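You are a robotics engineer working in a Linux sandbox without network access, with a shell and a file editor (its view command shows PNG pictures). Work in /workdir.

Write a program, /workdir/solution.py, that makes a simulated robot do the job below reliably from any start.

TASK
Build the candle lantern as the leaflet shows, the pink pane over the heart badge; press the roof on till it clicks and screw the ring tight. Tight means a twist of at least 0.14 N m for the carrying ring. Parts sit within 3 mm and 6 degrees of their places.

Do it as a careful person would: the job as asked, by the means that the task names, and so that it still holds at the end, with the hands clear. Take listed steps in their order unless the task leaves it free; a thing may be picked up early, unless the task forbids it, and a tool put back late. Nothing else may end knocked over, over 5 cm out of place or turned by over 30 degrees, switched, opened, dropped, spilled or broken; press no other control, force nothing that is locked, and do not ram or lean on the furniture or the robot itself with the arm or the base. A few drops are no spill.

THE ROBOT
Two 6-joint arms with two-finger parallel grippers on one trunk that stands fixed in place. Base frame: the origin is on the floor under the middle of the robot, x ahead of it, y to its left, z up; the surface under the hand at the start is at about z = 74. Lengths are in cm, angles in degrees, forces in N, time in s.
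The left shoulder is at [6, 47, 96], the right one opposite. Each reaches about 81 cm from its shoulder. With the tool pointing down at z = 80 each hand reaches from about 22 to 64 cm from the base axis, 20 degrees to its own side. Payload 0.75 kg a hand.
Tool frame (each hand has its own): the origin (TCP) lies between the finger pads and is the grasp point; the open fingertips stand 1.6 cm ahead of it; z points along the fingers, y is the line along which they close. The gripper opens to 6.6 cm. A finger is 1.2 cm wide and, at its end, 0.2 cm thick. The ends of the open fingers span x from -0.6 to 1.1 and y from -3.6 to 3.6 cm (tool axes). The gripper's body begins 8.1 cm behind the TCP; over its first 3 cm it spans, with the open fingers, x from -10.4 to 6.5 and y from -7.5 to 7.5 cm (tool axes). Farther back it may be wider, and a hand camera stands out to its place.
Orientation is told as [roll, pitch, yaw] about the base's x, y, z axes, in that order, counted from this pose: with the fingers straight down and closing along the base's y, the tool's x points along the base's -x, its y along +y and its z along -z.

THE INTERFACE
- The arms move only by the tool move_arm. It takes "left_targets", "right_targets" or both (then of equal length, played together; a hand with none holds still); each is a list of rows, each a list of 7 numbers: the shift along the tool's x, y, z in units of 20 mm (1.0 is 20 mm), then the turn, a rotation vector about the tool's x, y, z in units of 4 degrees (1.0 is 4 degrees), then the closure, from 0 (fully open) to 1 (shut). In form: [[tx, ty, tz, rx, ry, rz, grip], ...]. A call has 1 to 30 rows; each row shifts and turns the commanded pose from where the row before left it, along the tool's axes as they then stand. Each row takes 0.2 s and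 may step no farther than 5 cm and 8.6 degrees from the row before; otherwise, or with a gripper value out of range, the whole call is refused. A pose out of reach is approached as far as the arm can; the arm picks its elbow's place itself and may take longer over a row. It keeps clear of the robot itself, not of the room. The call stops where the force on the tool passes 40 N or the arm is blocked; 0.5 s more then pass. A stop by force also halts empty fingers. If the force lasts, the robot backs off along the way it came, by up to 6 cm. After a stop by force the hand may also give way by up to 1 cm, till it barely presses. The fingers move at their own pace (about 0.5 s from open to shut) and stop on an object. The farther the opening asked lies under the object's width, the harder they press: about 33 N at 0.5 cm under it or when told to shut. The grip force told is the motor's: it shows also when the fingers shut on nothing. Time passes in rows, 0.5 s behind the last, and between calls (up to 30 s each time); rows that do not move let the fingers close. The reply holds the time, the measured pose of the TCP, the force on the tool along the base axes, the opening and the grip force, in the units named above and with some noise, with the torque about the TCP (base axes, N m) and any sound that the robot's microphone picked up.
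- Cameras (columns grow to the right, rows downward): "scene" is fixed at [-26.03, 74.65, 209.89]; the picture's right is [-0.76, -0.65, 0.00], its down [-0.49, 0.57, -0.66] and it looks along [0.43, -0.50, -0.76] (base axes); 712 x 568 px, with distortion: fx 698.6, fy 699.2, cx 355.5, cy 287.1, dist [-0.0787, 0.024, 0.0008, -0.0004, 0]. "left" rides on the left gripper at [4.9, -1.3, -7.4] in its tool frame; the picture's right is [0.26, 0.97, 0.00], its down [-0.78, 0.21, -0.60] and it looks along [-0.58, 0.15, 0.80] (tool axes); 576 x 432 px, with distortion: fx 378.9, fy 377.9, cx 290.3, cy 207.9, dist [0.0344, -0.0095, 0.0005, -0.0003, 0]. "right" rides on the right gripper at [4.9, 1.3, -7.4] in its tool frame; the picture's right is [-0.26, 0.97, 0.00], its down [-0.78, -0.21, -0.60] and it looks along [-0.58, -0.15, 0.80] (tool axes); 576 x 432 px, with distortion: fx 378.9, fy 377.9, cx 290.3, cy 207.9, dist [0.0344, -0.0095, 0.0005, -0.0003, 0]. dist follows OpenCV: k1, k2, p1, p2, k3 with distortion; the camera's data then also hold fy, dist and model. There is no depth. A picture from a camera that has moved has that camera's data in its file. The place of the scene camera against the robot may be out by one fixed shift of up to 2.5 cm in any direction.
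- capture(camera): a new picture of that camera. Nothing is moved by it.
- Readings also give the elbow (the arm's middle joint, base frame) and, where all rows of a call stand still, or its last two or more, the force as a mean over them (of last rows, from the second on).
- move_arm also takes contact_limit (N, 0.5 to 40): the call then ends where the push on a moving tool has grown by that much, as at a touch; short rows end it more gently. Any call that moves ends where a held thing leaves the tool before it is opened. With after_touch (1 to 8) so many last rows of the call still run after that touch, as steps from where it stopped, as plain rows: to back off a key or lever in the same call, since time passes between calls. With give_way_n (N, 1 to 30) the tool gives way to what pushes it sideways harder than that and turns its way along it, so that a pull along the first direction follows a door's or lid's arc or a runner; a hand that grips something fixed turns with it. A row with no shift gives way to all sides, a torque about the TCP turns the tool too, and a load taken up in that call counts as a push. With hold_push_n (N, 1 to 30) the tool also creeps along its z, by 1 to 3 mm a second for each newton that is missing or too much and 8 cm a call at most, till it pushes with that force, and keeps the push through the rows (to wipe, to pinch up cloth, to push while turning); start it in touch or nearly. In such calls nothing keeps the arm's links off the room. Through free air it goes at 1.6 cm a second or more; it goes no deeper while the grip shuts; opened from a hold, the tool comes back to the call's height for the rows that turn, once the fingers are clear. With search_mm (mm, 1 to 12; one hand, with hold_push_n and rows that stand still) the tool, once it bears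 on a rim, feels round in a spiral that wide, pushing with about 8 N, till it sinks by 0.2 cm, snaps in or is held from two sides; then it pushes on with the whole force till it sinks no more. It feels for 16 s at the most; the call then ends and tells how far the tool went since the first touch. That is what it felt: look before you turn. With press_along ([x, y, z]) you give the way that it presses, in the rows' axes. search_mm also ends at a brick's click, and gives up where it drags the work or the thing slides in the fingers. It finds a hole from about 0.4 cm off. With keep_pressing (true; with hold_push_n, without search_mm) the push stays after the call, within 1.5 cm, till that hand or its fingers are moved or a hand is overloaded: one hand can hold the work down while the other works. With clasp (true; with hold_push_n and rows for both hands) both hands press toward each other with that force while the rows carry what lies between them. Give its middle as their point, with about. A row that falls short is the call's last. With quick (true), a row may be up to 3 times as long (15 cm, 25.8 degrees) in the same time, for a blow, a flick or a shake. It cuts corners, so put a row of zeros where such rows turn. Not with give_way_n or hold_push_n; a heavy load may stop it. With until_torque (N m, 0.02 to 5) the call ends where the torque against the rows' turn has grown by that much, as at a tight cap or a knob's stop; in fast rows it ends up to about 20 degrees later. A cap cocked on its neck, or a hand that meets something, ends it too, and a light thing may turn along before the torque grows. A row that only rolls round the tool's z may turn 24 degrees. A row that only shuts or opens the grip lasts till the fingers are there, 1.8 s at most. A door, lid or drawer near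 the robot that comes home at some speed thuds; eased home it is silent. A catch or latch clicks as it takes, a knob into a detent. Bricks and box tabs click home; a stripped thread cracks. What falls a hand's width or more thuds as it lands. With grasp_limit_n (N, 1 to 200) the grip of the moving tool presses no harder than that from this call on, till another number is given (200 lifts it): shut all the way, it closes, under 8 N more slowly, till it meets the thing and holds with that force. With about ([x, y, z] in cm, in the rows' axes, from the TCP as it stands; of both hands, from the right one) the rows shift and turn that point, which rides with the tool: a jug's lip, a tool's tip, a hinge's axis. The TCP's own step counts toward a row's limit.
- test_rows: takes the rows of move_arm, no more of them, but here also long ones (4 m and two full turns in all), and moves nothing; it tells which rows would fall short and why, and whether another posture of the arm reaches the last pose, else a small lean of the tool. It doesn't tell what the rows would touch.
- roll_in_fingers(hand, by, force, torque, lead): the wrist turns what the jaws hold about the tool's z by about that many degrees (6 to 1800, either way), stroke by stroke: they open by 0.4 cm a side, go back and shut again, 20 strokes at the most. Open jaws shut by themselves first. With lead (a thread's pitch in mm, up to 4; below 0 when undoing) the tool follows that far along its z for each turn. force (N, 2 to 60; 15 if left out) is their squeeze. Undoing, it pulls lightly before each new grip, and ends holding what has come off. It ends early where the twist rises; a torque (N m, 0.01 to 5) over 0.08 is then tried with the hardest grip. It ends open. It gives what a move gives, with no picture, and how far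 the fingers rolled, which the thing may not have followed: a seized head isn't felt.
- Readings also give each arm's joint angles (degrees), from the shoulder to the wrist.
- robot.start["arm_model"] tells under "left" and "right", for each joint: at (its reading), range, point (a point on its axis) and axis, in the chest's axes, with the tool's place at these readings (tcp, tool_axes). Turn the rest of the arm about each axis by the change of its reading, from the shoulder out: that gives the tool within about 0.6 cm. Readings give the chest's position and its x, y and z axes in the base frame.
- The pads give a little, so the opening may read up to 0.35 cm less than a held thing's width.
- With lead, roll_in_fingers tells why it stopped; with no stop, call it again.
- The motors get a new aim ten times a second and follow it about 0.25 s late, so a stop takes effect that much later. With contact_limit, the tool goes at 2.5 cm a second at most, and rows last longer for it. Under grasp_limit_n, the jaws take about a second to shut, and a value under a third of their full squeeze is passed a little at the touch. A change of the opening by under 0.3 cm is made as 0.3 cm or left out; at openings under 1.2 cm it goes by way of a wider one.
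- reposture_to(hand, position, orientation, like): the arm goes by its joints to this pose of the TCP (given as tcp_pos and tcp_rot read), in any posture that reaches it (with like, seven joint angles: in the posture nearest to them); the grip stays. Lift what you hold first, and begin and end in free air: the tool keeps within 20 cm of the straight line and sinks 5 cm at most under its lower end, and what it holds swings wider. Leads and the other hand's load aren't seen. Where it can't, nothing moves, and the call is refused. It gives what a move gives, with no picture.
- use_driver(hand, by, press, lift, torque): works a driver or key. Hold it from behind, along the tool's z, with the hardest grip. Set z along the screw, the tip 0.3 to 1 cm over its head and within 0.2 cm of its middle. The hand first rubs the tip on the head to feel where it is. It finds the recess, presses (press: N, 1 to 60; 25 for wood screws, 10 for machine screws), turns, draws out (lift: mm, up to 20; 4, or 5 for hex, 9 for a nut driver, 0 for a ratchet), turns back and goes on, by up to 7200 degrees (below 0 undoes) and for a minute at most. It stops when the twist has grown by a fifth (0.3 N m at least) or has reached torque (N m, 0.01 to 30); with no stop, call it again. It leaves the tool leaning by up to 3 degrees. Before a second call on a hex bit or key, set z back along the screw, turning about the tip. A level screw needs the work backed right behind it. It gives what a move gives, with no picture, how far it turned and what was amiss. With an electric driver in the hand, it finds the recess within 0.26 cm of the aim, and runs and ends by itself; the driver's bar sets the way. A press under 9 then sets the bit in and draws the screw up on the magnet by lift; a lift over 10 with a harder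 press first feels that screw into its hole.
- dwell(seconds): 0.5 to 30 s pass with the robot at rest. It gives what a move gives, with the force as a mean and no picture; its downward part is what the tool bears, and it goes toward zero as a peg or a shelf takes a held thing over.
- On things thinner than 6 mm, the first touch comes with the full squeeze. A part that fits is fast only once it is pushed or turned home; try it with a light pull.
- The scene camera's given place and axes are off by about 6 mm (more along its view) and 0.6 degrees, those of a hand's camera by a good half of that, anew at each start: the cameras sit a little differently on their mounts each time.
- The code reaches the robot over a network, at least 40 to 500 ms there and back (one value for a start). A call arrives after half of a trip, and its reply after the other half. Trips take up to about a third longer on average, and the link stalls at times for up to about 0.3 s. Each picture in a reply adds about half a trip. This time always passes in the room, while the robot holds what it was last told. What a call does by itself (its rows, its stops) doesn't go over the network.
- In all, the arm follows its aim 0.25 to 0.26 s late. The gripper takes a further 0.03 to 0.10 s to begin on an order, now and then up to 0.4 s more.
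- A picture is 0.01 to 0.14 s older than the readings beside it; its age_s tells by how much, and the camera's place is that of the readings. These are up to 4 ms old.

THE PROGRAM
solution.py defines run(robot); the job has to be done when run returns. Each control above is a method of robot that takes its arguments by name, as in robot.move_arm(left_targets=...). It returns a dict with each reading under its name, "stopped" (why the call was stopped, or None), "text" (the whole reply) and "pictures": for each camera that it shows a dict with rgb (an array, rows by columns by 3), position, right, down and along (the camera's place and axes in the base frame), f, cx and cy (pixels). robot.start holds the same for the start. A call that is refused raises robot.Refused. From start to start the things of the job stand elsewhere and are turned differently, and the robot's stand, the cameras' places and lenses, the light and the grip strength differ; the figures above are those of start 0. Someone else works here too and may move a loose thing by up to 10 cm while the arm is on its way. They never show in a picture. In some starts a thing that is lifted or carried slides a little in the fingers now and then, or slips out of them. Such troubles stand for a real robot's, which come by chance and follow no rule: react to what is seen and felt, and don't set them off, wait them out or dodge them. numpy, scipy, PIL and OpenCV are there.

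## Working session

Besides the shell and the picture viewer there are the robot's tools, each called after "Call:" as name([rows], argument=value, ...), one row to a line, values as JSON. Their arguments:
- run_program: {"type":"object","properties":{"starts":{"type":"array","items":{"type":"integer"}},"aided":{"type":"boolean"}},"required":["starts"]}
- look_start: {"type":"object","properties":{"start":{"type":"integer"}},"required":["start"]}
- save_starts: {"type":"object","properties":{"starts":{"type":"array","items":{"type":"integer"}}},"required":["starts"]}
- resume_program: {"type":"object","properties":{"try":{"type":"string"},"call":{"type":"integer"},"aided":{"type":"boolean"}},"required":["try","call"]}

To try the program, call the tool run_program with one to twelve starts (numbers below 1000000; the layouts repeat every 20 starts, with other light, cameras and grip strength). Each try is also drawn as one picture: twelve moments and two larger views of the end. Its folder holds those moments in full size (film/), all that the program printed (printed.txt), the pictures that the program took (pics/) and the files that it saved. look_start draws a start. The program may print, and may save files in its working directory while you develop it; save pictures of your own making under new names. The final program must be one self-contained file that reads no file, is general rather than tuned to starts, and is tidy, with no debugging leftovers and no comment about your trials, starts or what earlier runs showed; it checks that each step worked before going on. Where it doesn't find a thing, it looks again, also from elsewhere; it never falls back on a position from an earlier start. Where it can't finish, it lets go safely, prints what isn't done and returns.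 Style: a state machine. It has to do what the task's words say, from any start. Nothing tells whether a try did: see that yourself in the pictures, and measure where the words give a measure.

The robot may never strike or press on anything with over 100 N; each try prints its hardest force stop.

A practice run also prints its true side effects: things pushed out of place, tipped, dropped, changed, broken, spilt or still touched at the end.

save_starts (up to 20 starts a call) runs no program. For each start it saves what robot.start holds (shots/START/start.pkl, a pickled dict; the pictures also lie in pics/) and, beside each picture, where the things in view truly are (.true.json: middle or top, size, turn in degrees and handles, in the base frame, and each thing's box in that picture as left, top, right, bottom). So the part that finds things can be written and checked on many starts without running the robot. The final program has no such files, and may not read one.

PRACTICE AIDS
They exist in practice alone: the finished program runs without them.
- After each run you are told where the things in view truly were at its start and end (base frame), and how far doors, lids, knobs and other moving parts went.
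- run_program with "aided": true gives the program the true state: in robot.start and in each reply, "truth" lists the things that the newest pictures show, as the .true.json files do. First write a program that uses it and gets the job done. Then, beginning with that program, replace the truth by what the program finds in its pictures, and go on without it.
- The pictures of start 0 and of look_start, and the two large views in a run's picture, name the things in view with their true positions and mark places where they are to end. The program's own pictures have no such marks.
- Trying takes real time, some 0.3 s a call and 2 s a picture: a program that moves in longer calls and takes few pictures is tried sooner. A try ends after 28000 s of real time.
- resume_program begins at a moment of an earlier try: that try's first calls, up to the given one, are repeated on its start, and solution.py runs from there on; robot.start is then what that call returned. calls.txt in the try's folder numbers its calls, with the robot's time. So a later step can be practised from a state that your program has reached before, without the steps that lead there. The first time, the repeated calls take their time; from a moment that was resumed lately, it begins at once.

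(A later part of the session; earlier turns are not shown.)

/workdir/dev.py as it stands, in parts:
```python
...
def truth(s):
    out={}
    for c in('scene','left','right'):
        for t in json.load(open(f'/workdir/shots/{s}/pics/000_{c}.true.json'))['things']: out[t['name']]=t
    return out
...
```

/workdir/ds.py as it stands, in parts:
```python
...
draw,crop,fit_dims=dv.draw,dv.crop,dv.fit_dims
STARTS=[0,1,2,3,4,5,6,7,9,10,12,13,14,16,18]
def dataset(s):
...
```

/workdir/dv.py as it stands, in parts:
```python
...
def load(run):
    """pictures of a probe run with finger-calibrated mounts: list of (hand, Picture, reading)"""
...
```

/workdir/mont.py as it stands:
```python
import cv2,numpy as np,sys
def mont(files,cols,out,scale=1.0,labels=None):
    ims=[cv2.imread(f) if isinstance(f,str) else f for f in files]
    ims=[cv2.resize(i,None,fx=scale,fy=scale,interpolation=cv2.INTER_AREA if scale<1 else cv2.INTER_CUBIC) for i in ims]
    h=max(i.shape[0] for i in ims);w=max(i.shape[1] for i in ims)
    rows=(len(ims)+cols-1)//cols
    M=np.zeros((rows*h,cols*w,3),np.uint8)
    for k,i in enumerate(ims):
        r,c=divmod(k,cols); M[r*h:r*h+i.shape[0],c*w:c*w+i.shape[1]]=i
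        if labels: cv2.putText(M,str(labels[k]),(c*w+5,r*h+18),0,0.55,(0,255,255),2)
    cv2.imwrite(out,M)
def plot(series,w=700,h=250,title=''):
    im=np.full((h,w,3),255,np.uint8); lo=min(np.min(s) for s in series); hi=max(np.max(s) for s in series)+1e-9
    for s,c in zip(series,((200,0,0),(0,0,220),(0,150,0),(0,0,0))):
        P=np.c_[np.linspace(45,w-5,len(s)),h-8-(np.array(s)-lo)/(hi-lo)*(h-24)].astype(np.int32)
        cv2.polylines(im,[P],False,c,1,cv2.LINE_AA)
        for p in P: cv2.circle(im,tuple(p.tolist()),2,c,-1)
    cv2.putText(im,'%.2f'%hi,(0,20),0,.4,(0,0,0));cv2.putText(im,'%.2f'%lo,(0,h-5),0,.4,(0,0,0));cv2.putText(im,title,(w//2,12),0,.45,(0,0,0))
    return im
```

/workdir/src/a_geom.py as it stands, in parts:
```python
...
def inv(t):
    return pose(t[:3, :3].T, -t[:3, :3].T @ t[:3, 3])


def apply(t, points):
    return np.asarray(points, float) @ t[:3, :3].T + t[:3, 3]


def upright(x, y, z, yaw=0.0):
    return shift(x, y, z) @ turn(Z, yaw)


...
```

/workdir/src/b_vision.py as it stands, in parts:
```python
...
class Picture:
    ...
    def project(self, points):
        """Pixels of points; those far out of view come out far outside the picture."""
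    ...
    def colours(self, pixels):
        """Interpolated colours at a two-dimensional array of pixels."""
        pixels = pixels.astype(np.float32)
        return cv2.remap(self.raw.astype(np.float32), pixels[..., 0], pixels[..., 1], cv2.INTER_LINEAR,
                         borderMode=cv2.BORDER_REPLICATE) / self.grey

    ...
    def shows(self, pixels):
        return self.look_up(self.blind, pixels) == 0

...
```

```bash
cd /workdir && cat src/c_arm.py src/d_bodies.py src/e_things.py
```

```text
# ----------------------------------------------------------------------------------------------
# The arms. Joints: waist, shoulder, elbow, forearm roll, wrist bend, tool roll
# ----------------------------------------------------------------------------------------------
UPPER_ARM, FOREARM, HAND = np.array([5.955, 0.0, 30.0]), 30.0, 19.97
JOINT_RANGE = np.array([(-170, 170), (-100, 66), (30, 170), (-120, 120), (12, 122), (-171, 171)], float)
JOINT_PLAY = np.array([0.27, 0.66, 0.38, 0.22, 0.04, 0.27])
FULL_OPENING = 6.6


def links(shoulder, joints):
    """The poses after each joint, and last that of the tool."""
    out = [pose(None, shoulder)]
    for angle, axis, length in zip(joints, (Z, Y, Y, Z, Y, Z), (0 * Z, 0 * Z, UPPER_ARM, FOREARM * Z, 0 * Z, 0 * Z)):
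        out.append(out[-1] @ pose(rot(axis * np.radians(angle)), length))
    return out[1:] + [out[-1] @ shift(z=HAND)]


def joints_for(shoulder, tool):
    """The joint angles for a tool pose, elbow up; a pose out of reach gives a straight elbow."""
    wrist = tool[:3, 3] - HAND * tool[:3, 2] - shoulder
    upper, lean = norm(UPPER_ARM), np.arctan2(UPPER_ARM[0], UPPER_ARM[2])
    bend = np.arccos(np.clip((wrist @ wrist - upper ** 2 - FOREARM ** 2) / (2 * upper * FOREARM), -1.0, 1.0))
    waist = np.arctan2(wrist[1], wrist[0])
    lift = (np.arctan2(np.hypot(wrist[0], wrist[1]), wrist[2]) - lean
            - np.arctan2(FOREARM * np.sin(bend), upper + FOREARM * np.cos(bend)))
    rest = (rot(Z * waist) @ rot(Y * (lift + bend + lean))).T @ tool[:3, :3]
    return np.degrees([waist, lift, bend + lean, np.arctan2(rest[1, 2], rest[0, 2]),
                       np.arccos(np.clip(rest[2, 2], -1.0, 1.0)), np.arctan2(rest[2, 1], -rest[2, 0])])


def camera_pose(data):
    axes = np.column_stack([data["right"], data["down"], data["along"]])
    return pose(Rotation.from_matrix(axes).as_matrix(), data["position"])


class Arm:
    """One arm: what it reads, by how much that is wrong, and what it was last told."""

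    def __init__(self, side, start):
        self.side = side
        self.shoulder = np.add(start["chest position"], start["arm_model"][side]["point"][1])
        self.error = np.zeros(12)  # joint offsets, shift of the shoulder, turn of the camera about the TCP
        self.read(start)
        self.command, self.grip = self.reading, 0.0
        self.bias, self.doubt = np.zeros(6), np.full(6, 4.0)  # of the command against the joints
        self.nominal_mount = self.mount = inv(self.reading) @ camera_pose(start["pictures"][side])
        self.greys = []
        self.load, self.hold = None, np.eye(4)  # the thing in the fingers, and its pose in the tool's axes

    def read(self, reply):
        angles = Rotation.from_euler("xyz", reply[self.side + "_tcp_rot"], degrees=True)
        self.reading = pose(angles.as_matrix() @ TOOL_DOWN, reply[self.side + "_tcp_pos"])
        self.joints = joints_for(self.shoulder, self.reading)
        self.opening = reply[self.side + "_opening"]

    def true_links(self, joints, error=None):
        error = self.error if error is None else error
        return links(self.shoulder + error[6:9], joints + error[:6])

    def tool_at(self, joints):
        return self.true_links(joints)[-1]

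    def camera_at(self, joints, error=None):
        error = self.error if error is None else error
        return self.true_links(joints, error)[-1] @ pose(rot(np.radians(error[9:]))) @ self.mount

    @property
    def tool(self):
        return self.tool_at(self.joints)

    def solve(self, tool):
        return joints_for(self.shoulder + self.error[6:9], tool) - self.error[:6]

    @staticmethod
    def ease(joints):
        """How many degrees are left to the nearest end of a joint's useful range."""
        return float(np.min(np.minimum(joints - JOINT_RANGE[:, 0], JOINT_RANGE[:, 1] - joints)))

    def line(self, start, goal, step=2.0):
        """The joint path that takes the tool straight from one pose to another."""
        distance, angle = gap(start, goal)
        count = int(np.ceil(max(distance / step, angle / 6.0, 1e-9)))
        return [self.solve(blend(start, goal, (k + 1) / count)) for k in range(count)]

    def sweep(self, start, goal):
        """The path that takes the joints evenly from one posture to another."""
        distance, angle = gap(self.tool_at(start), self.tool_at(goal))
        count = int(np.ceil(max(distance / 3.0, angle / 7.0, np.abs(goal - start).max() / 7.5, 1e-9)))
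        return [start + (goal - start) * (k + 1) / count for k in range(count)]

    def rows_to(self, joints):
        """The rows that take the command to a posture."""
        goal = links(self.shoulder, joints)[-1]
        distance, angle = gap(self.command, goal)
        count = int(np.ceil(max(distance / 4.8, angle / 8.4, 1e-9)))
        rows = []
        for left in range(count, 0, -1):
            following = blend(self.command, goal, 1.0 / left)
            step = inv(self.command) @ following
            rows.append([*(step[:3, 3] / 2.0).tolist(), *(np.degrees(rotvec(step)) / 4.0).tolist(), self.grip])
            self.command = following
        return rows

    def rows_along(self, path):
        """Rows for a joint path: each joint is led by its friction's play, and left in the middle of it."""
        rows, before, sense = [], self.joints, np.zeros(6)
        for joints in path:
            sense = np.clip((joints - before) / 0.03, -1.0, 1.0)
            rows += self.rows_to(joints + self.bias + sense * JOINT_PLAY)
            before = joints
        rows += 2 * self.rows_to(path[-1] + self.bias + sense * JOINT_PLAY)
        return rows + self.rows_to(path[-1] + self.bias), sense

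    def learn(self, start, goal, sense):
        """Takes a share of what each driven joint missed its goal by into the command's bias."""
        self.doubt += 0.05 + (np.abs(goal - start).max() / 15.0) ** 2
        share = self.doubt / (self.doubt + 1.0) * (np.abs(sense) > 0.99)
        self.bias += share * np.clip(goal - self.joints, -1.5, 1.5)
        self.doubt *= 1.0 - share

    def restart(self):
        """After a call that was cut short, the command stands where the tool stands."""
        self.command = links(self.shoulder, self.joints + self.bias)[-1]
        self.doubt = np.full(6, 4.0)

    def trim(self, goal, tip):
        """The posture for a small correction of a point on the tool; the wrist alone does it where it can."""
        here = self.tool @ shift(*tip)
        scale = np.concatenate([[0.04, 0.04, 0.15], np.radians([0.6, 0.6, 0.4])])
        wanted = offset(here, goal @ shift(*tip)) / scale
        slopes = np.column_stack([offset(here, self.tool_at(self.joints + step) @ shift(*tip)) / scale
                                  for step in np.eye(6)[3:]])
        turns = np.linalg.lstsq(slopes, wanted, rcond=None)[0]
        if np.abs(wanted - slopes @ turns).max() < 0.8:
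            return self.joints + np.concatenate([np.zeros(3), turns])
        return self.solve(goal)


# ----------------------------------------------------------------------------------------------
# Coarse bodies for keeping clear of things
# ----------------------------------------------------------------------------------------------
class Body:
    """A union of convex hulls, with points along their edges."""

    def __init__(self, corner_sets, spacing=0.8):
        planes, skin = [], []
        for corners in corner_sets:
            hull = ConvexHull(corners)
            planes.append(np.unique(hull.equations.round(4) + 0.0, axis=0))
            for face, (triangle, neighbours) in enumerate(zip(hull.simplices, hull.neighbors)):
                for k, other in enumerate(neighbours):
                    if other > face and hull.equations[face, :3] @ hull.equations[other, :3] < 0.999:
                        a, b = corners[np.delete(triangle, k)]
                        skin.append(np.linspace(a, b, int(norm(b - a) / spacing) + 2))
        self.starts = np.cumsum([0] + [len(p) for p in planes[:-1]])
        self.planes, self.skin = np.concatenate(planes), np.unique(np.concatenate(skin).round(2), axis=0)
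        self.middle = (self.skin.min(0) + self.skin.max(0)) / 2
        self.half = self.skin.max(0) - self.middle

    def distance(self, points, limit):
        points = points[(np.abs(points - self.middle) < self.half + limit).all(1)]
        if not len(points):
            return limit
        sides = points @ self.planes[:, :3].T + self.planes[:, 3]
        return min(limit, float(np.maximum.reduceat(sides, self.starts, axis=1).min()))


def separation(first, second, limit):
    """How far two (body, place) pairs are apart, up to a limit."""
    (a, at_a), (b, at_b) = first, second
    if norm(apply(at_a, a.middle) - apply(at_b, b.middle)) > norm(a.half) + norm(b.half) + limit:
        return limit
    between = inv(at_a) @ at_b
    return b.distance(apply(inv(between), a.skin), a.distance(apply(between, b.skin), limit))


def both_fingers(corner_sets, opening):
    return [(corners + (0, opening / 2, 0)) * (1, side, 1) for side in (1, -1) for corners in corner_sets]


FINGER_ROOT = [(-2.04, 0.48, -4.07), (2.07, 0.3, -4.07), (-2.04, 2.27, -4.07), (2.07, 2.27, -4.07)]
FINGER_SEEN = np.concatenate([box((-0.165, 0.853), (0, 0.075), (1.6,)), FINGER_ROOT])
FINGER_FELT = np.concatenate([box((-0.6, 0.9), (0, 0.2), (1.6,)), FINGER_ROOT])
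KNUCKLE = np.concatenate([box((-2.1, 2.1), (0.3, 2.3), (-4.0,)), box((-2.6, 2.62), (0.3, 2.3), (-4.9, -6.0)),
                          box((-2.0, 1.8), (0.3, 2.3), (-8.1,))])
PALM = [box((-2.8, 3.0), (-7.5, 7.5), (-11.1, -7.8)), box((3.0, 6.6), (-2.9, 2.9), (-10.5, -6.6)),
        box((-10.5, -2.0), (-2.6, 2.6), (-14.0, -8.0)), box((-3.5, 3.5), (-3.5, 3.5), (-23.0, -11.0))]
PALM_BODY, PALM_SHAPE = Body(PALM, 1.2), [Piece(corners, None) for corners in PALM]
FOREARM_BODY = Body([box((-3.0, 3.0), (-3.5, 3.5), (-2.0, FOREARM))], 2.0)


@functools.lru_cache(None)
def finger_body(opening):
    return Body(both_fingers([FINGER_FELT, KNUCKLE], opening), 0.6)


@functools.lru_cache(None)
def finger_shape(opening):
    return ([Piece(corners, "black") for corners in both_fingers([FINGER_SEEN], opening)]
            + [Piece(corners, None) for corners in both_fingers([KNUCKLE], opening)])


# ----------------------------------------------------------------------------------------------
# The things of the job. Each has its origin in the middle of its foot
# ----------------------------------------------------------------------------------------------
TABLE = 74.0
POST_IN, POST_OUT, POST_TOP, FLOOR_TOP, GROOVE = 3.318, 4.494, 11.8, 1.8, 4.05
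CORNERS = [(1, 1), (-1, 1), (-1, -1), (1, -1)]


class Thing:
    def __init__(self, name, shape, hulls):
        self.name, self.shape, self.body = name, shape, Body(hulls)
        self.place = None


def make_frame():
    posts = [box((x * POST_IN, x * POST_OUT), (y * POST_IN, y * POST_OUT), (FLOOR_TOP, POST_TOP)) for x, y in CORNERS]
    shape = [Piece(rounded_box(5, 5, 0.34, [(0.33, 0), (0, 0.33), (0, 1.51), (0.33, 1.84)]), "black"),
             Piece(lathe([(2.24, FLOOR_TOP), (2.24, 2.52), (2.16, 2.6)]), "brass")]
    hulls = [box((-5, 5), (-5, 5), (0, FLOOR_TOP)), lathe([(2.3, FLOOR_TOP), (2.3, 2.6)], 8)]
    return Thing("frame", shape + [Piece(post, "black") for post in posts], hulls + posts)
```

```bash
cd /workdir && cat src/f_rig.py probe3.py ds.py
```

```text
# ----------------------------------------------------------------------------------------------
# Moving and looking
# ----------------------------------------------------------------------------------------------
class Setback(Exception):
    """A step did not go as meant."""


def hand_down(yaw, lean=0.0, bank=0.0):
    """A tool's orientation: its camera looks along the yaw, and the fingers lean that way from straight down."""
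    return turn(Z, yaw) @ pose(TOOL_DOWN) @ turn(Y, -lean) @ turn(X, bank)


class Rig:
    """Both arms and their cameras, among the things that are known so far."""

    def __init__(self, robot, things):
        self.robot, self.things = robot, things
        self.arms = self.left, self.right = Arm("left", robot.start), Arm("right", robot.start)
        self.heard = ""

    def other(self, arm):
        return self.right if arm is self.left else self.left

    # -- Keeping clear

    def bodies(self, arm, joints, opening):
        """The arm's (body, place) pairs: forearm and palm first, then the fingers and what they hold."""
        chain = arm.true_links(joints)
        out = [(FOREARM_BODY, chain[2]), (PALM_BODY, chain[-1]), (finger_body(round(opening, 1)), chain[-1])]
        return out + ([(arm.load.body, chain[-1] @ arm.hold)] if arm.load else [])

    def clearance(self, arm, joints, opening=None, touch=(), limit=2.0):
        """The arm's least distance from everything; the fingers and their load may meet what is named in touch."""
        other = self.other(arm)
        near = [(thing.name, thing.body, thing.place) for thing in self.things.values()
                if thing.place is not None and thing is not arm.load and thing is not other.load]
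        near += [("arm", *pair) for pair in self.bodies(other, other.joints, other.opening)]
        for index, (body, place) in enumerate(self.bodies(arm, joints, arm.opening if opening is None else opening)):
            if index < 2 or "table" not in touch:
                limit = min(limit, float((body.skin @ place[2, :3]).min() + place[2, 3] - TABLE))
            for name, *pair in near:
                if index < 2 or name not in touch:
                    spare = 1.5 if name == "arm" else 0.0
                    limit = separation((body, place), pair, limit + spare) - spare
        return limit

    def raised(self, arm, joints, height):
        """The posture with the tool lifted to a height, and drawn in where that is out of reach."""
        tool = arm.tool_at(joints)
        if tool[2, 3] >= height:
            return joints
        tool = shift(z=height - tool[2, 3]) @ tool
        inward = unit((arm.shoulder - apply(tool, -HAND * Z)) * (1, 1, 0))
        for _ in range(30):
            lifted = arm.solve(tool)
            if lifted[2] > JOINT_RANGE[2, 0] + 10:
                break
            tool = shift(*inward) @ tool
        lifted[5] = joints[5] + wrap(lifted[5] - joints[5])
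        return np.clip(lifted, *JOINT_RANGE.T)

    def route(self, arm, goal):
        """The postures by way of which the arm gets to a goal without touching anything, or None."""
        here, checked = arm.joints, {}
        ends = [(arm.tool_at(end), self.clearance(arm, end)) for end in (here, goal)]

        def needed(joints):
            tool = arm.tool_at(joints)
            return min([1.6] + [room - 0.2 + 0.1 * max(gap(tool, end)[0] - 2.0, 0.0) for end, room in ends])

        def free(a, b):
            key = (a.tobytes(), b.tobytes())
            if key not in checked:
                checked[key] = all(self.clearance(arm, joints) > needed(joints) for joints in arm.sweep(a, b))
            return checked[key]

        low = min(tool[2, 3] for tool, _ in ends)
        ways = [[here, goal]]
        for height in (low + 4, low + 8, low + 13, low + 19, TABLE + 36):
            up, down = self.raised(arm, here, height), self.raised(arm, goal, height)
            ways += [[here, down, goal], [here, up, goal], [here, up, down, goal]]
        ways.append([here, up, self.rest(arm, goal[5]), down, goal])
        for way in ways:
            if all(free(a, b) for a, b in zip(way, way[1:])):
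                return way[1:]
        return None

    @staticmethod
    def rest(arm, roll):
        """A posture high up on the arm's own side."""
        return np.array([-np.sign(arm.shoulder[1]) * 22.0, -18.0, 95.0, 0.0, 100.0, roll])

    # -- Moving

    def send(self, arm, rows, **options):
        """Plays rows; returns why they were cut short, if they were."""
        for first in range(0, len(rows), 30):
            try:
                reply = self.robot.move_arm(**{arm.side + "_targets": rows[first:first + 30]}, **options)
            except self.robot.Refused as refusal:
                raise Setback(f"a move was refused: {refusal}") from refusal
            for each in self.arms:
                each.read(reply)
            self.reply = reply
            self.heard += " ".join(str(value) for key, value in reply.items() if "sound" in key or "heard" in key)
            short = [key for key in reply if "out of reach" in key and key.startswith(arm.side)]
            if reply["stopped"] or short:
                arm.restart()
                return reply["stopped"] or short[0]
        return None

    def follow(self, arm, path):
        start = arm.joints
        rows, sense = arm.rows_along(path)
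        stopped = self.send(arm, rows)
        if stopped:
            raise Setback(f"the {arm.side} arm was stopped: {stopped}")
        arm.learn(start, path[-1], sense)

    def glide(self, arm, goal, step=1.5):
        """Moves the tool in a straight line."""
        path = arm.line(arm.tool, goal, step)
        if min(arm.ease(joints) for joints in path) < -3.5:
            raise Setback(f"a move is out of the {arm.side} arm's reach")
        self.follow(arm, path)

    def travel(self, arm, goal):
        """Takes the arm to a posture, round whatever is in the way."""
        way = self.route(arm, goal)
        if way is None:
            raise Setback(f"the {arm.side} arm finds no free way")
        for joints in way:
            if np.abs(joints - arm.joints).max() > 1.5 or joints is goal:
                self.follow(arm, arm.sweep(arm.joints, joints))

    def park(self, arm):
        self.travel(arm, self.rest(arm, 0.0))

    def settle(self, arm, goal, tolerance, tip=(0.0, 0.0, 0.0), tries=6):
        """Corrects the tool till a point on it is within a tolerance of its goal across; tells if it got there."""
        for attempt in range(tries + 1):
            miss = offset(arm.tool @ shift(*tip), goal @ shift(*tip))
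            if norm(miss[:2]) < tolerance and abs(miss[2]) < 0.1 + tolerance and np.degrees(norm(miss[3:])) < 0.8:
                return True
            if attempt < tries:
                self.follow(arm, [arm.trim(goal, tip)])
        return False

    def set_fingers(self, arm, opening, force=200.0):
        arm.grip = float(np.clip(1.0 - opening / FULL_OPENING, 0.0, 1.0))
        self.send(arm, [[0.0] * 6 + [arm.grip]] * 4, grasp_limit_n=force)

    # -- Looking

    def develop(self, arm, data):
        """A picture of an arm's camera, with both hands masked in it."""
        joints = joints_for(arm.shoulder, camera_pose(data) @ inv(arm.nominal_mount))
        arm.greys.append(table_grey(data["rgb"]))
        picture = Picture(data, arm.camera_at(joints), np.median(arm.greys, axis=0))
        picture.arm, picture.joints, other = arm, joints, self.other(arm)
        picture.hide(finger_shape(round(arm.opening, 2)), arm.camera_at(joints) @ inv(arm.mount), 4)
        picture.hide(finger_shape(round(other.opening, 2)) + PALM_SHAPE, other.tool, 5)
        return picture

    def capture(self, arm):
        return self.robot.capture(camera=arm.side)["pictures"][arm.side]

    def look(self, arm):
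        return self.develop(arm, self.capture(arm))

    @staticmethod
    def aim(arm, point, distance, orientation, angle=25.0):
        """The posture with a point at a distance before the camera, seen between the fingers."""
        eye = arm.mount[:3, 3]
        sight = unit((-np.tan(np.radians(angle)), -eye[1] / 12.0, 1.0))
        return arm.solve(shift(*(point - apply(orientation, eye + distance * sight))) @ orientation)

    def fit_mount(self, arm, shots):
        """Finds where the camera really sits from the outline of the open fingers."""
        pictures = [Picture(data, arm.nominal_mount, table_grey(data["rgb"])) for data in shots]
        fit = fit_shape(pictures, finger_shape(FULL_OPENING), np.eye(4), np.array([0.3] * 3 + [0.35] * 3),
                        (20, 14, 8, 5, 3, 2))
        arm.mount = inv(fit.place) @ arm.nominal_mount


class Calibration:
    """A Kalman filter for the errors of both arms and the frame's place, fed with sightings of the frame."""

    SPREAD = np.array([1.5, 0.5, 0.6, 2.8, 2.8, 3.0, 0.7, 0.7, 0.7, 0.3, 0.3, 0.3])

    def __init__(self, arms, frame):
        self.arms, self.frame = arms, frame
        self.state = np.zeros(27)
        self.covariance = np.diag(np.concatenate([self.SPREAD, self.SPREAD, np.zeros(3)]) ** 2)

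    def unpin(self, place, spread=10.0):
        """Forgets the frame's place, but for a guess."""
        self.state[24:] = place[0, 3], place[1, 3], yaw_of(place)
        self.covariance[24:] = self.covariance[:, 24:] = 0.0
        self.covariance[24:, 24:] = np.diag([spread, spread, 4 * spread]) ** 2
        self.frame.place = upright(*self.state[24:26], TABLE, self.state[26])

    def absorb(self, picture, fit):
        """Takes a sighting in, unless it is at odds with the earlier ones."""
        arm, first = picture.arm, 12 * self.arms.index(picture.arm)
        seen = fit.place @ turn(Z, 90 * round(wrap(self.state[26] - yaw_of(fit.place)) / 90))
        noise = (8 * np.linalg.inv(fit.information + 1e-6 * np.eye(6))
                 + np.diag([0.06] * 3 + [np.radians(0.15)] * 3) ** 2)

        def miss(state):
            camera = arm.camera_at(picture.joints, state[first:first + 12])
            return offset(picture.camera @ inv(camera) @ upright(*state[24:26], TABLE, state[26]), seen)

        state = self.state
        for _ in range(3):
            now = miss(state)
            slopes = np.column_stack([(now - miss(state + 0.01 * step)) / 0.01 for step in np.eye(27)])
            surprise = now + slopes @ (state - self.state)
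            weight = np.linalg.inv(slopes @ self.covariance @ slopes.T + noise)
            gain = self.covariance @ slopes.T @ weight
            state = self.state + gain @ surprise
        self.surprise = float(surprise @ weight @ surprise)
        if self.surprise > 40.0:
            return False
        self.state, self.covariance = state, self.covariance - gain @ slopes @ self.covariance
        self.arms[0].error, self.arms[1].error = state[:12].copy(), state[12:24].copy()
        self.frame.place = upright(*state[24:26], TABLE, state[26])
        picture.camera = arm.camera_at(picture.joints)
        return True

import pickle
def find_frame(p,frame):
    G=[upright(*c[:2],TABLE,y) for c in seeds(p,'black',TABLE+1.4,8,(18,66,-26,26),3) for y in range(0,90,15)]
    fits=[fit_shape([p],frame.shape,T,np.array([3,3,2,5,5,20.]),(14,10,6,4,2)) for sc,T in hunt(p,frame.shape,G,3.5)[:3]]
    fits=[f for f in fits if f.support>.5 and f.matched>120]
    return max(fits,key=lambda f:f.matched) if fits else None
def run(robot):
    np.set_printoptions(precision=2,suppress=True,linewidth=170)
    things={'frame':make_frame()}; rig=Rig(robot,things); cal=Calibration(rig.arms,things['frame']); truth={}; keep=[]
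    def note(rep):
        for t in rep.get('truth',[]): truth[t['name']]=t
    note(robot.start)
    def shot(arm,tag):
        rep=robot.capture(camera=arm.side); note(rep); d=rep['pictures'][arm.side]
        keep.append((tag,arm.side,d,arm.opening,rig.other(arm).joints,rep.get('truth'))); return d
    for arm in rig.arms: rig.park(arm)
    shots={}
    for arm,sg in((rig.left,1),(rig.right,-1)):
        shots[arm]=[robot.start['pictures'][arm.side]]
        for pt,d,yaw,lean in(((42,24),50,0,-5),((44,2),45,-30,10),((40,-4) if 0 else (34,12),44,-85,-8)):
            q=rig.aim(arm,np.array([pt[0],pt[1]*sg,74.]),d,hand_down(yaw*sg,lean),22.); 
            if arm.ease(q)<0: print('hard',q)
            rig.travel(arm,q); shots[arm].append(shot(arm,'survey'))
        rig.park(arm); rig.fit_mount(arm,shots[arm])
    first=True
    for arm in rig.arms:
        for d in shots[arm][1:]:
            p=rig.develop(arm,d); f=find_frame(p,things['frame'])
            if f:
                if first: cal.unpin(f.place); first=False
                print('' if cal.absorb(p,f) else 'X','%.0f'%cal.surprise,end=' ')
    for n,t in truth.items():
        if n=='lantern frame': continue
        lo,hi=t['foot_top_z']; s=np.array(t['size'])/2
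        if t['tilt']>5: s[:2]=np.linalg.norm(s)*.8
        H=[box((-s[0],s[0]),(-s[1],s[1]),(0,hi-74))]
        if 'leaflet' in n: H=[np.r_[box((-s[0],s[0]),(-s[1],s[1]),(0,)),box((-s[0],s[0]),(0,),(hi-74,))]]
        things[n]=Thing(n,[],H); things[n].place=upright(*t['centre'][:2],74,t['yaw'])
    def view(arm,pt,dists,yaw,lean,tag):
        rad=np.degrees(np.arctan2(*(pt-arm.shoulder)[1::-1]))
        C=[]
        for d in dists:
          for dy in(0,-20,20,-40,40):
            for dl in(0,-15,15,30):
              for b in(0,-20,20):
                q=rig.aim(arm,pt,d,hand_down(rad+yaw+dy,lean+dl,b))
                if arm.ease(q)>5: C.append((abs(dy)/2+abs(dl)+abs(b)+2*(d-dists[0]),q))
        for c,q in sorted(C,key=lambda c:c[0]):
            if rig.clearance(arm,q,limit=3)>2.9 and rig.route(arm,q) is not None:
                rig.travel(arm,q); return shot(arm,tag)
        print('no view',tag)
    for arm,sg in((rig.left,1),(rig.right,-1)):
        for yaw,lean in((0,15),(sg*70,0),(-sg*70,0),(-sg*150,-40)):
            d=view(arm,apply(things['frame'].place,(0,0,3)),(30,36,42),yaw,lean,'frame')
            if d:
                p=rig.develop(arm,d); f=find_frame(p,things['frame'])
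                if f: print('' if cal.absorb(p,f) else 'X','%.0f'%cal.surprise,end=' ')
        for n in(['pink pane','green pane'] if sg>0 else ['lantern roof','carrying ring','cream lantern candle']):
            for yaw,lean in((-30,0),(40,20)):
                view(arm,np.array(truth[n]['centre']),(20,24,28,34),yaw,lean,n)
        rig.park(arm)
    t=truth['lantern frame']; print('\nframe err',cal.state[24:26]-t['centre'][:2],wrap(cal.state[26]-t['yaw'],90))
    pickle.dump((robot.start,keep,truth,cal.state,cal.covariance,[a.mount for a in rig.arms]),open('log.pkl','wb'))
import glob,pickle,time
from mont import mont
for f in sorted(glob.glob('/workdir/src/[a-z]_*.py')): exec(compile(open(f).read(),f,'exec'))
np.set_printoptions(precision=2,suppress=True,linewidth=170)
import dv
draw,crop,fit_dims=dv.draw,dv.crop,dv.fit_dims
STARTS=[0,1,2,3,4,5,6,7,9,10,12,13,14,16,18]
def dataset(s):
    st,keep,truth,state,cov,mounts=pickle.load(open(glob.glob(f'/workdir/runs/00[89]_start{s}/log.pkl')[0],'rb'))
    class R: start=st
    rig=Rig(R,{}); rig.left.error,rig.right.error=state[:12],state[12:24]; rig.left.mount,rig.right.mount=mounts
    for a in rig.arms: a.greys=[table_grey(k[2]['rgb']) for k in keep if k[1]==a.side][:4]
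    out=[]
    for tag,side,d,op,oj,tr in keep:
        a=getattr(rig,side); rig.other(a).joints=oj; p=rig.develop(a,d); p.tag=tag; p.truth={t['name']:t for t in tr}; out.append(p)
    t=truth['lantern frame']; W=upright(*state[24:26],74,t['yaw']+wrap(state[26]-t['yaw'],90))@inv(upright(*t['centre'][:2],74,t['yaw']))
    return rig,out,truth,W
```

View /workdir/start0/pics/000_scene.png

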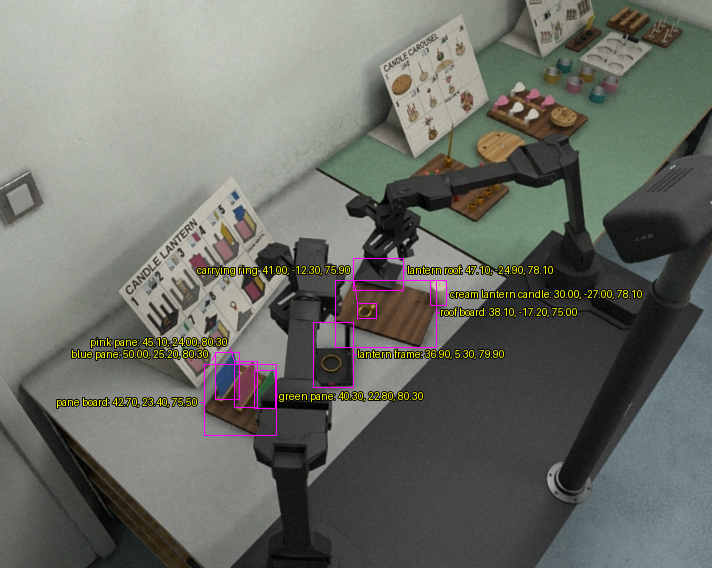

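```bash
cd /workdir && cat dv.py mont.py p1.py; ls runs | head -50; python - <<'E'
import pickle,glob
st,keep,truth,*_=pickle.load(open(glob.glob('runs/008_start0/log.pkl')[0],'rb'))
for n,t in truth.items(): print(t)
print([k[0] for k in keep])
E
```

```text
import sys,pickle,json,glob,os
from dev import rd,qread,fk,jac,ik,SH,truth,start,mont,chain
exec(open('/workdir/src/a_geom.py').read());exec(open('/workdir/src/b_vision.py').read())
np.set_printoptions(precision=2,suppress=True,linewidth=170)
def given(d): return pose(Rotation.from_matrix(np.array([d['right'],d['down'],d['along']]).T).as_matrix(),d['position'])
def draw(p,items,s=2,g=0.7,im=None):
    if im is None:
        im=cv2.resize(p.raw[...,::-1],None,fx=s,fy=s,interpolation=cv2.INTER_CUBIC); im=np.clip((im/255.)**g*255*1.05,0,255).astype(np.uint8)
    for shape,T in items:
        P,O,_=outline(shape,apply(inv(T),p.eye),3/380)
        for u in p.project(apply(T,P)):
            if np.abs(u).max()<3000: cv2.circle(im,tuple(np.round(((u+.5)*s-.5)*16).astype(int).tolist()),9,(0,0,255) if p.shows(u) else (255,100,0),-1,cv2.LINE_AA,4)
    return im
def crop(im,p,P,s,half):
    u=(p.project(np.array(P,float))*s).astype(int); im=cv2.copyMakeBorder(im,half,half,half,half,0); u=np.clip(u,0,[im.shape[1]-2*half,im.shape[0]-2*half])
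    return im[u[1]:u[1]+2*half,u[0]:u[0]+2*half][::-1,::-1]
def finger_shape(op):
    V=np.r_[box((-.165,.853),(0,.075),(1.6,)),[(-2.04,.48,-4.07),(2.07,.3,-4.07),(-2.04,2.27,-4.07),(2.07,2.27,-4.07)]]
    return [Piece((V+[0,op/2,0])*[1,s,1],'black') for s in(1,-1)]
def knuckles(op):
    V=np.r_[box((-2.1,2.1),(.3,2.3),(-4.0,)),box((-2.6,2.62),(.3,2.3),(-4.9,-6.0)),box((-2,1.8),(.3,2.3),(-8.1,))]
    return [Piece((V+[0,op/2,0])*[1,s,1],None) for s in(1,-1)]
def load(run):
    """pictures of a probe run with finger-calibrated mounts: list of (hand, Picture, reading)"""
    log=pickle.load(open(f'/workdir/runs/{run}/log.pkl','rb')); out=[]; last=log[0][2]; M={}
    for n,k,r in log:
        if 'left_tcp_pos' in r: last=r
        for h,d in r.get('pictures',{}).items():
            if h!='scene': out.append((h,d,last))
    res=[]
    for h in('left','right'):
        m=inv(rd(log[0][2],h))@given(log[0][2]['pictures'][h])
        ps=[Picture(d,m,table_grey(d['rgb'])) for hh,d,l in out if hh==h and l[h+'_opening']>6.5][:6]
        f=fit_shape(ps,finger_shape(6.59),np.eye(4),np.array([.3,.3,.3,.35,.35,.35]),(20,14,8,5,3,2)); M[h]=inv(f.place)@m
        g=np.median([p.grey for p in ps],0)
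        for hh,d,l in out:
            if hh==h:
                p=Picture(d,given(d)@inv(m)@M[h],g); p.tool=given(d)@inv(m); p.mount=M[h]; op=l[h+'_opening']; p.hide(finger_shape(op)+knuckles(op),p.tool,3); res.append((h,p,l))
    return res
def fit_dims(fn,v,data,reaches,sig,slack=np.array([3,3,3,10,10,10.])):
    """data: list of [picture, place]; fn(v)-> list of (corners, paint)"""
    v=np.array(v,float);v0=v.copy();n=len(v)
    for reach in reaches:
        parts=fn(v); S=[Piece(*x) for x in parts]; V0=np.concatenate([x[0] for x in parts])
        dV=np.array([(np.concatenate([x[0] for x in fn(v+np.eye(n)[k]*1e-4)])-V0)/1e-4 for k in range(n)])
        pairs=[];o=0
        for c,_ in parts:
            hs=ConvexHull(c).simplices; pairs+=list({tuple(sorted((a+o,b+o))) for s in hs for a,b in((s[0],s[1]),(s[1],s[2]),(s[0],s[2]))}); o+=len(c)
        pairs=np.array(pairs);A=V0[pairs[:,0]];B=V0[pairs[:,1]]
        H=np.diag(1/np.array(sig,float)**2); g=H@(v0-v); sup=[]
        for d in data:
            f=fit_shape([d[0]],S,d[1],slack,(reach,)); d[1]=T=f.place; p=d[0]; sup.append(f.support)
            P,nn,e,ok=match_edges(p,S,T,reach);P,nn,e=P[ok],nn[ok],e[ok]
            if len(P)<10: continue
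            t=np.clip(((P[:,None]-A)*(B-A)).sum(2)/((B-A)**2).sum(1),0,1); k=np.linalg.norm(A+t[...,None]*(B-A)-P[:,None],axis=2).argmin(1); t=t[np.arange(len(k)),k][:,None]
            W=apply(T,P);u=p.project(W);pull=np.stack([((p.project(W+1e-3*a)-u)*nn).sum(1) for a in np.eye(3)],1)*1e3
            Jp=np.c_[pull,np.cross(W-T[:3,3],pull)]; Jd=np.einsum('knc,nc->nk',(dV[:,pairs[k,0]]*(1-t)+dV[:,pairs[k,1]]*t)@T[:3,:3].T,pull)
            r=((e-u)*nn).sum(1);w=1/(1+(r/(reach/5))**2)
            Hpp=Jp.T*w@Jp+np.diag(1/np.r_[slack[:3],np.radians(slack[3:])]**2);Hdp=Jd.T*w@Jp
            H+=Jd.T*w@Jd-Hdp@np.linalg.solve(Hpp,Hdp.T); g+=Jd.T@(w*r)-Hdp@np.linalg.solve(Hpp,Jp.T@(w*r))
        v=v+np.linalg.solve(H,g); print(reach,v.round(3).tolist(),'sup %.2f'%np.mean(sup))
    return v
import cv2,numpy as np,sys
def mont(files,cols,out,scale=1.0,labels=None):
    ims=[cv2.imread(f) if isinstance(f,str) else f for f in files]
    ims=[cv2.resize(i,None,fx=scale,fy=scale,interpolation=cv2.INTER_AREA if scale<1 else cv2.INTER_CUBIC) for i in ims]
    h=max(i.shape[0] for i in ims);w=max(i.shape[1] for i in ims)
    rows=(len(ims)+cols-1)//cols
    M=np.zeros((rows*h,cols*w,3),np.uint8)
    for k,i in enumerate(ims):
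        r,c=divmod(k,cols); M[r*h:r*h+i.shape[0],c*w:c*w+i.shape[1]]=i
        if labels: cv2.putText(M,str(labels[k]),(c*w+5,r*h+18),0,0.55,(0,255,255),2)
    cv2.imwrite(out,M)
def plot(series,w=700,h=250,title=''):
    im=np.full((h,w,3),255,np.uint8); lo=min(np.min(s) for s in series); hi=max(np.max(s) for s in series)+1e-9
    for s,c in zip(series,((200,0,0),(0,0,220),(0,150,0),(0,0,0))):
        P=np.c_[np.linspace(45,w-5,len(s)),h-8-(np.array(s)-lo)/(hi-lo)*(h-24)].astype(np.int32)
        cv2.polylines(im,[P],False,c,1,cv2.LINE_AA)
        for p in P: cv2.circle(im,tuple(p.tolist()),2,c,-1)
    cv2.putText(im,'%.2f'%hi,(0,20),0,.4,(0,0,0));cv2.putText(im,'%.2f'%lo,(0,h-5),0,.4,(0,0,0));cv2.putText(im,title,(w//2,12),0,.45,(0,0,0))
    return im
from ds import *
def roof(v):
    sk,zs,ev,ze,tp,zt,kr,zk,kc,zkc=v
    return [(box((-sk,sk),(-sk,sk),(0,zs)),'black'),(np.r_[box((-ev,ev),(-ev,ev),(zs,ze)),box((-tp,tp),(-tp,tp),(zt,))],'black'),(lathe([(kr,zt),(kr,zk),(kc,zkc)]),'black'),(lathe([(.25,zkc),(.25,6.3)],12),'pale')]
def ring(v):
    r,h,r2,h2,R,m,zc=v
    return [(lathe([(r-.05,0),(r,.05),(r,h),(r2,h2)]),'brass')]+[(c,'brass') for c in torus(R,m,zc)]
def candle(v):
    r,h,c=v
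    return [(lathe([(r-c,0),(r,c),(r,h-c),(r-c,h)]),'cream')]
def pane(v,c):
    w,t,h,zh,wh,th=v
    return [(box((-w,w),(-t,t),(0,h)),c),(box((-wh,wh),(-th,th),(-.1,zh)),None)]
D={s:dataset(s) for s in STARTS}
def data(tag,shape,stances,slack,pick=None):
    out=[]
    for s,(rig,P,T,W) in D.items():
        for p in P:
            if p.tag!=tag or tag not in p.truth: continue
            t=p.truth[tag]; c=apply(W,t['centre'])
            G=[shift(*c)@g for g in stances(t)]
            f=max((fit_shape([p],shape,g,np.array(slack),(10,6,4,3,2)) for sc,g in hunt(p,shape,G,1.)[:3]),key=lambda f:f.matched,default=None)
            if f and f.support>.6: out.append([p,f.place])
    print(tag,len(out)); return out
v=[4.8,.7,5.3,.85,1.3,3.3,1.2,5.0,.9,5.3]
d=data('lantern roof',[Piece(*x) for x in roof(v)],lambda t:[turn(Z,t['yaw'])@shift(z=-3.15)],[1,1,1,10,10,10.])
vr=fit_dims(roof,v,d,(3,3,2,2),[.2,.2,.001,.2,.05,.1,.3,.3,.3,.3]); dr=d
v=[1,1,.55,1.25,1.6,.3,2.8]
d=data('carrying ring',[Piece(*x) for x in ring(v)],lambda t:[turn(Z,a)@turn(X,t['tilt'])@shift(z=-2.35) for a in range(0,360,20)],[1,1,1,20,20,20.])
vg=fit_dims(ring,v,d,(3,3,2,2),[.1,.2,.2,.2,.001,.1,.2]); dg=d
v=[1.9,5.2,.1]
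d=data('cream lantern candle',[Piece(*x) for x in candle(v)],lambda t:[turn(Z,a)@turn(X,t['tilt'])@shift(z=-2.9) for a in range(0,180,15)],[1,1,1,5,5,5.])
vc=fit_dims(candle,v,d,(3,3,2,2),[.001,.3,.1]); dc=d
ims=[]
for fn,v,d,z,sc in((roof,vr,dr,3,1.5),(ring,vg,dg,2.3,3),(candle,vc,dc,2.6,2.2)):
    for p,T in d[1::6][:4]: ims.append(crop(draw(p,[([Piece(*x) for x in fn(v)],T)],sc),p,apply(T,(0,0,z)),sc,170))
mont(ims,4,'v/a.png')
002_start0
003_start12
003_start2
004_start0
004_start12
005_start0
005_start12
005_start19
006_start12
007_start12
008_start0
008_start10
008_start18
008_start3
009_start1
009_start12
009_start13
009_start14
009_start16
009_start2
009_start4
009_start5
009_start6
009_start7
009_start8
009_start9
{'name': 'lantern frame', 'centre': [36.9, 5.3, 79.9], 'size': [10.0, 10.2, 11.8], 'yaw': -138.0, 'tilt': 0, 'foot_top_z': [74.0, 85.8]}
{'name': 'cream lantern candle', 'centre': [30.0, -27.0, 78.1], 'size': [3.8, 3.8, 5.8], 'yaw': -127.0, 'tilt': 0, 'foot_top_z': [75.2, 81.0]}
{'name': 'pink pane', 'centre': [45.1, 24.0, 80.3], 'size': [7.3, 0.3, 10.0], 'yaw': -76.0, 'tilt': 0, 'foot_top_z': [75.3, 85.3]}
{'name': 'yellow pane', 'centre': [35.4, 21.6, 80.3], 'size': [7.3, 0.3, 10.0], 'yaw': -76.0, 'tilt': 0, 'foot_top_z': [75.3, 85.3]}
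{'name': 'blue pane', 'centre': [50.0, 25.2, 80.3], 'size': [7.3, 0.3, 10.0], 'yaw': -76.0, 'tilt': 0, 'foot_top_z': [75.3, 85.3]}
{'name': 'green pane', 'centre': [40.3, 22.8, 80.3], 'size': [7.3, 0.3, 10.0], 'yaw': -76.0, 'tilt': 0, 'foot_top_z': [75.3, 85.3]}
{'name': 'lantern roof', 'centre': [47.1, -24.9, 78.1], 'size': [10.6, 10.6, 6.3], 'yaw': -158.0, 'tilt': 11, 'foot_top_z': [73.9, 82.2]}
{'name': 'carrying ring', 'centre': [41.0, -12.3, 75.9], 'size': [3.8, 2.0, 4.7], 'yaw': 157.0, 'tilt': 102, 'foot_top_z': [74.4, 77.4]}
{'name': 'roof board', 'centre': [38.1, -17.2, 75.0], 'size': [16.8, 22.4, 2.1], 'yaw': -71.0, 'tilt': 0, 'foot_top_z': [74.0, 76.1]}
{'name': 'pane board', 'centre': [42.7, 23.4, 75.5], 'size': [14.0, 20.8, 3.0], 'yaw': -76.0, 'tilt': 0, 'foot_top_z': [74.0, 77.0]}
{'name': 'lantern leaflet', 'centre': [70.6, 11.3, 87.3], 'size': [42.0, 19.3, 26.5], 'yaw': -77.0, 'tilt': 0, 'foot_top_z': [74.0, 100.5]}
{'name': 'red chime candle', 'centre': [48.1, -61.3, 77.8], 'size': [1.3, 1.3, 7.3], 'yaw': -90.0, 'tilt': 0, 'foot_top_z': [74.2, 81.5]}
{'name': 'brass candle cup', 'centre': [42.5, -73.3, 75.6], 'size': [3.0, 3.0, 2.6], 'yaw': -90.0, 'tilt': 0, 'foot_top_z': [74.3, 76.9]}
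{'name': 'toadstool deck', 'centre': [58.3, -63.5, 76.8], 'size': [5.8, 5.8, 3.2], 'yaw': -90.0, 'tilt': 0, 'foot_top_z': [75.2, 78.4]}
{'name': 'cup board', 'centre': [51.7, -67.3, 75.1], 'size': [18.4, 25.6, 2.2], 'yaw': -90.0, 'tilt': 0, 'foot_top_z': [74.0, 76.2]}
['survey', 'survey', 'survey', 'survey', 'survey', 'survey', 'frame', 'frame', 'frame', 'frame', 'pink pane', 'pink pane', 'green pane', 'green pane', 'frame', 'frame', 'frame', 'frame', 'lantern roof', 'lantern roof', 'carrying ring', 'carrying ring', 'cream lantern candle', 'cream lantern candle']
```

View /workdir/v/a.png

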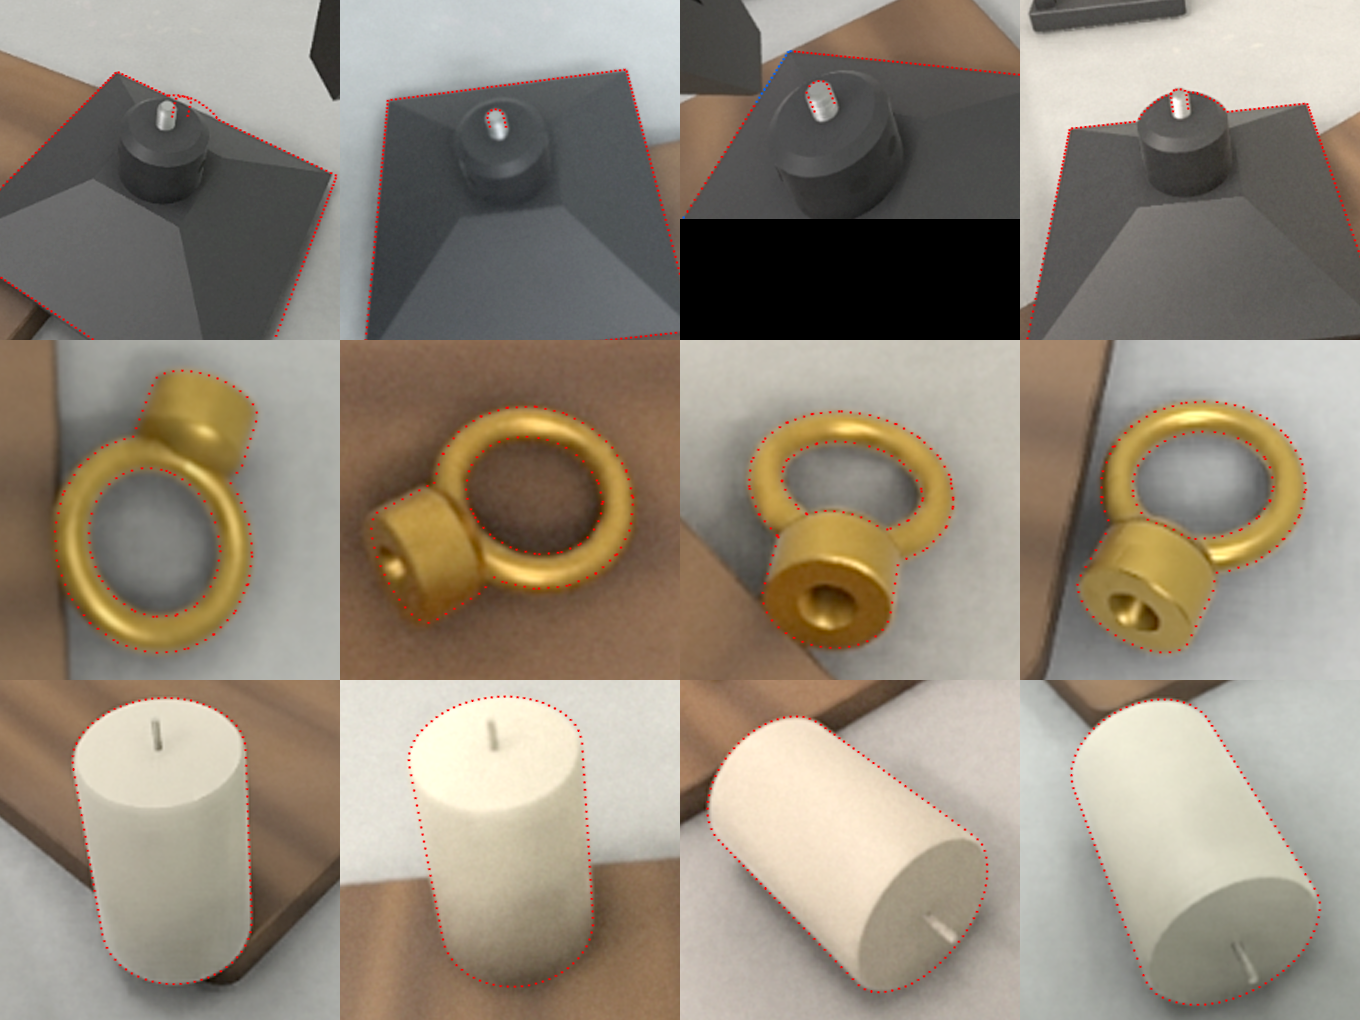

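```bash
cd /workdir && cat > p1.py <<'E'
from ds import *
ims=[]
for s in (0,2,3,5,10,18):
    rig,P,T,W=dataset(s)
    g=np.stack(np.meshgrid(np.arange(72,10,-.2),np.arange(48,-55,-.2),[75.],indexing='ij'),-1)[:,:,0]
    st=[]
    for p in P:
        if p.tag in('survey','frame'):
            u=p.project(g); c=p.colours(u); c[~p.shows(u)]=np.nan; st.append(c)
    m=np.nan_to_num(np.nanmedian(st,0)); ims.append(np.clip(m[...,::-1]*190,0,255).astype(np.uint8))
mont(ims,2,'v/a.png',labels=[0,2,3,5,10,18])
E
python p1.py 2>&1 | grep -v Warn | tail -3
```

```text
  m=np.nan_to_num(np.nanmedian(st,0)); ims.append(np.clip(m[...,::-1]*190,0,255).astype(np.uint8))
```

View /workdir/v/a.png

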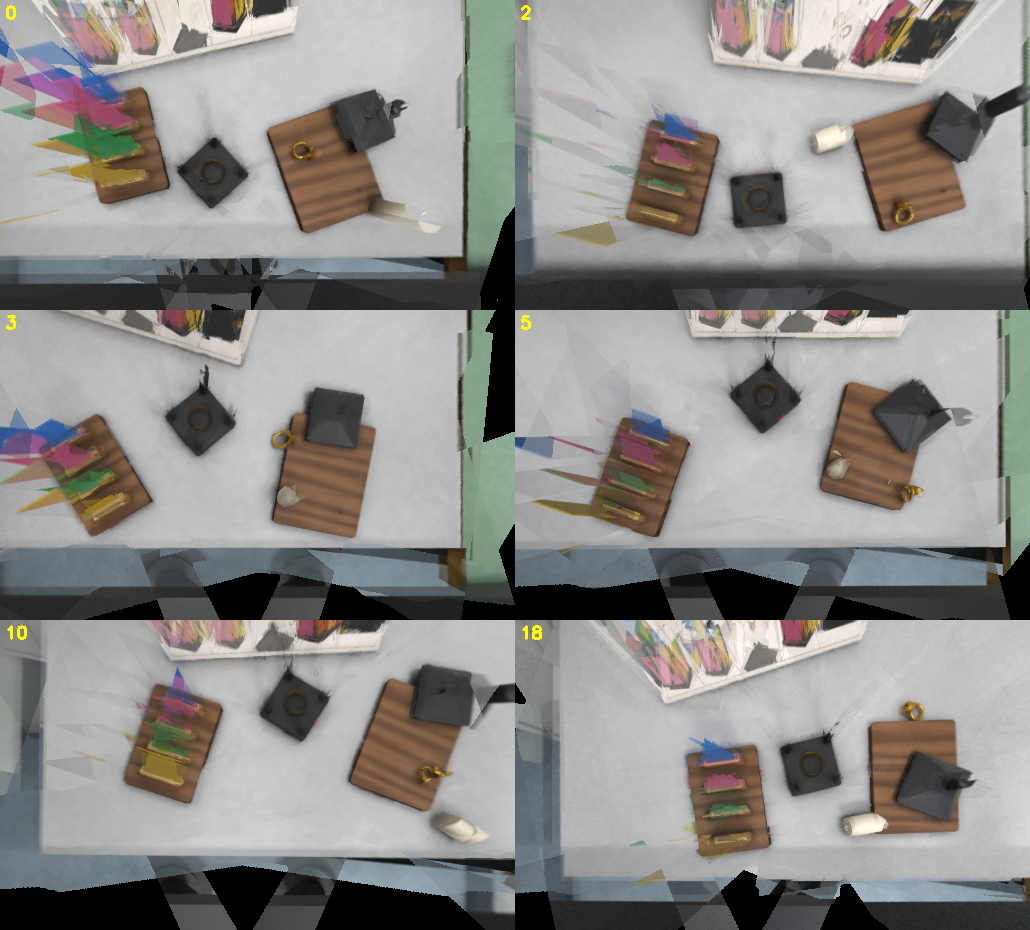

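```bash
cd /workdir && cat > p1.py <<'E'
from ds import *
ims=[];lab=[]
for s in STARTS:
    rig,P,T,W=dataset(s)
    ps=[p for p in P if p.tag=='carrying ring' and 'carrying ring' in p.truth]
    if not ps: continue
    p=ps[0]; t=p.truth['carrying ring']; c=apply(W,t['centre'])
    b=T['roof board']; l=apply(inv(upright(*b['centre'][:2],74,b['yaw'])),t['centre'])
    ims.append(crop(draw(p,[],1.5),p,c,1.5,130)); lab.append('%d t%d %s'%(s,t['tilt'],l.round(1)))
mont(ims,5,'v/a.png',labels=lab)
E
python p1.py 2>&1 | grep -v Warn | tail -3
```

```text
(no output)
```

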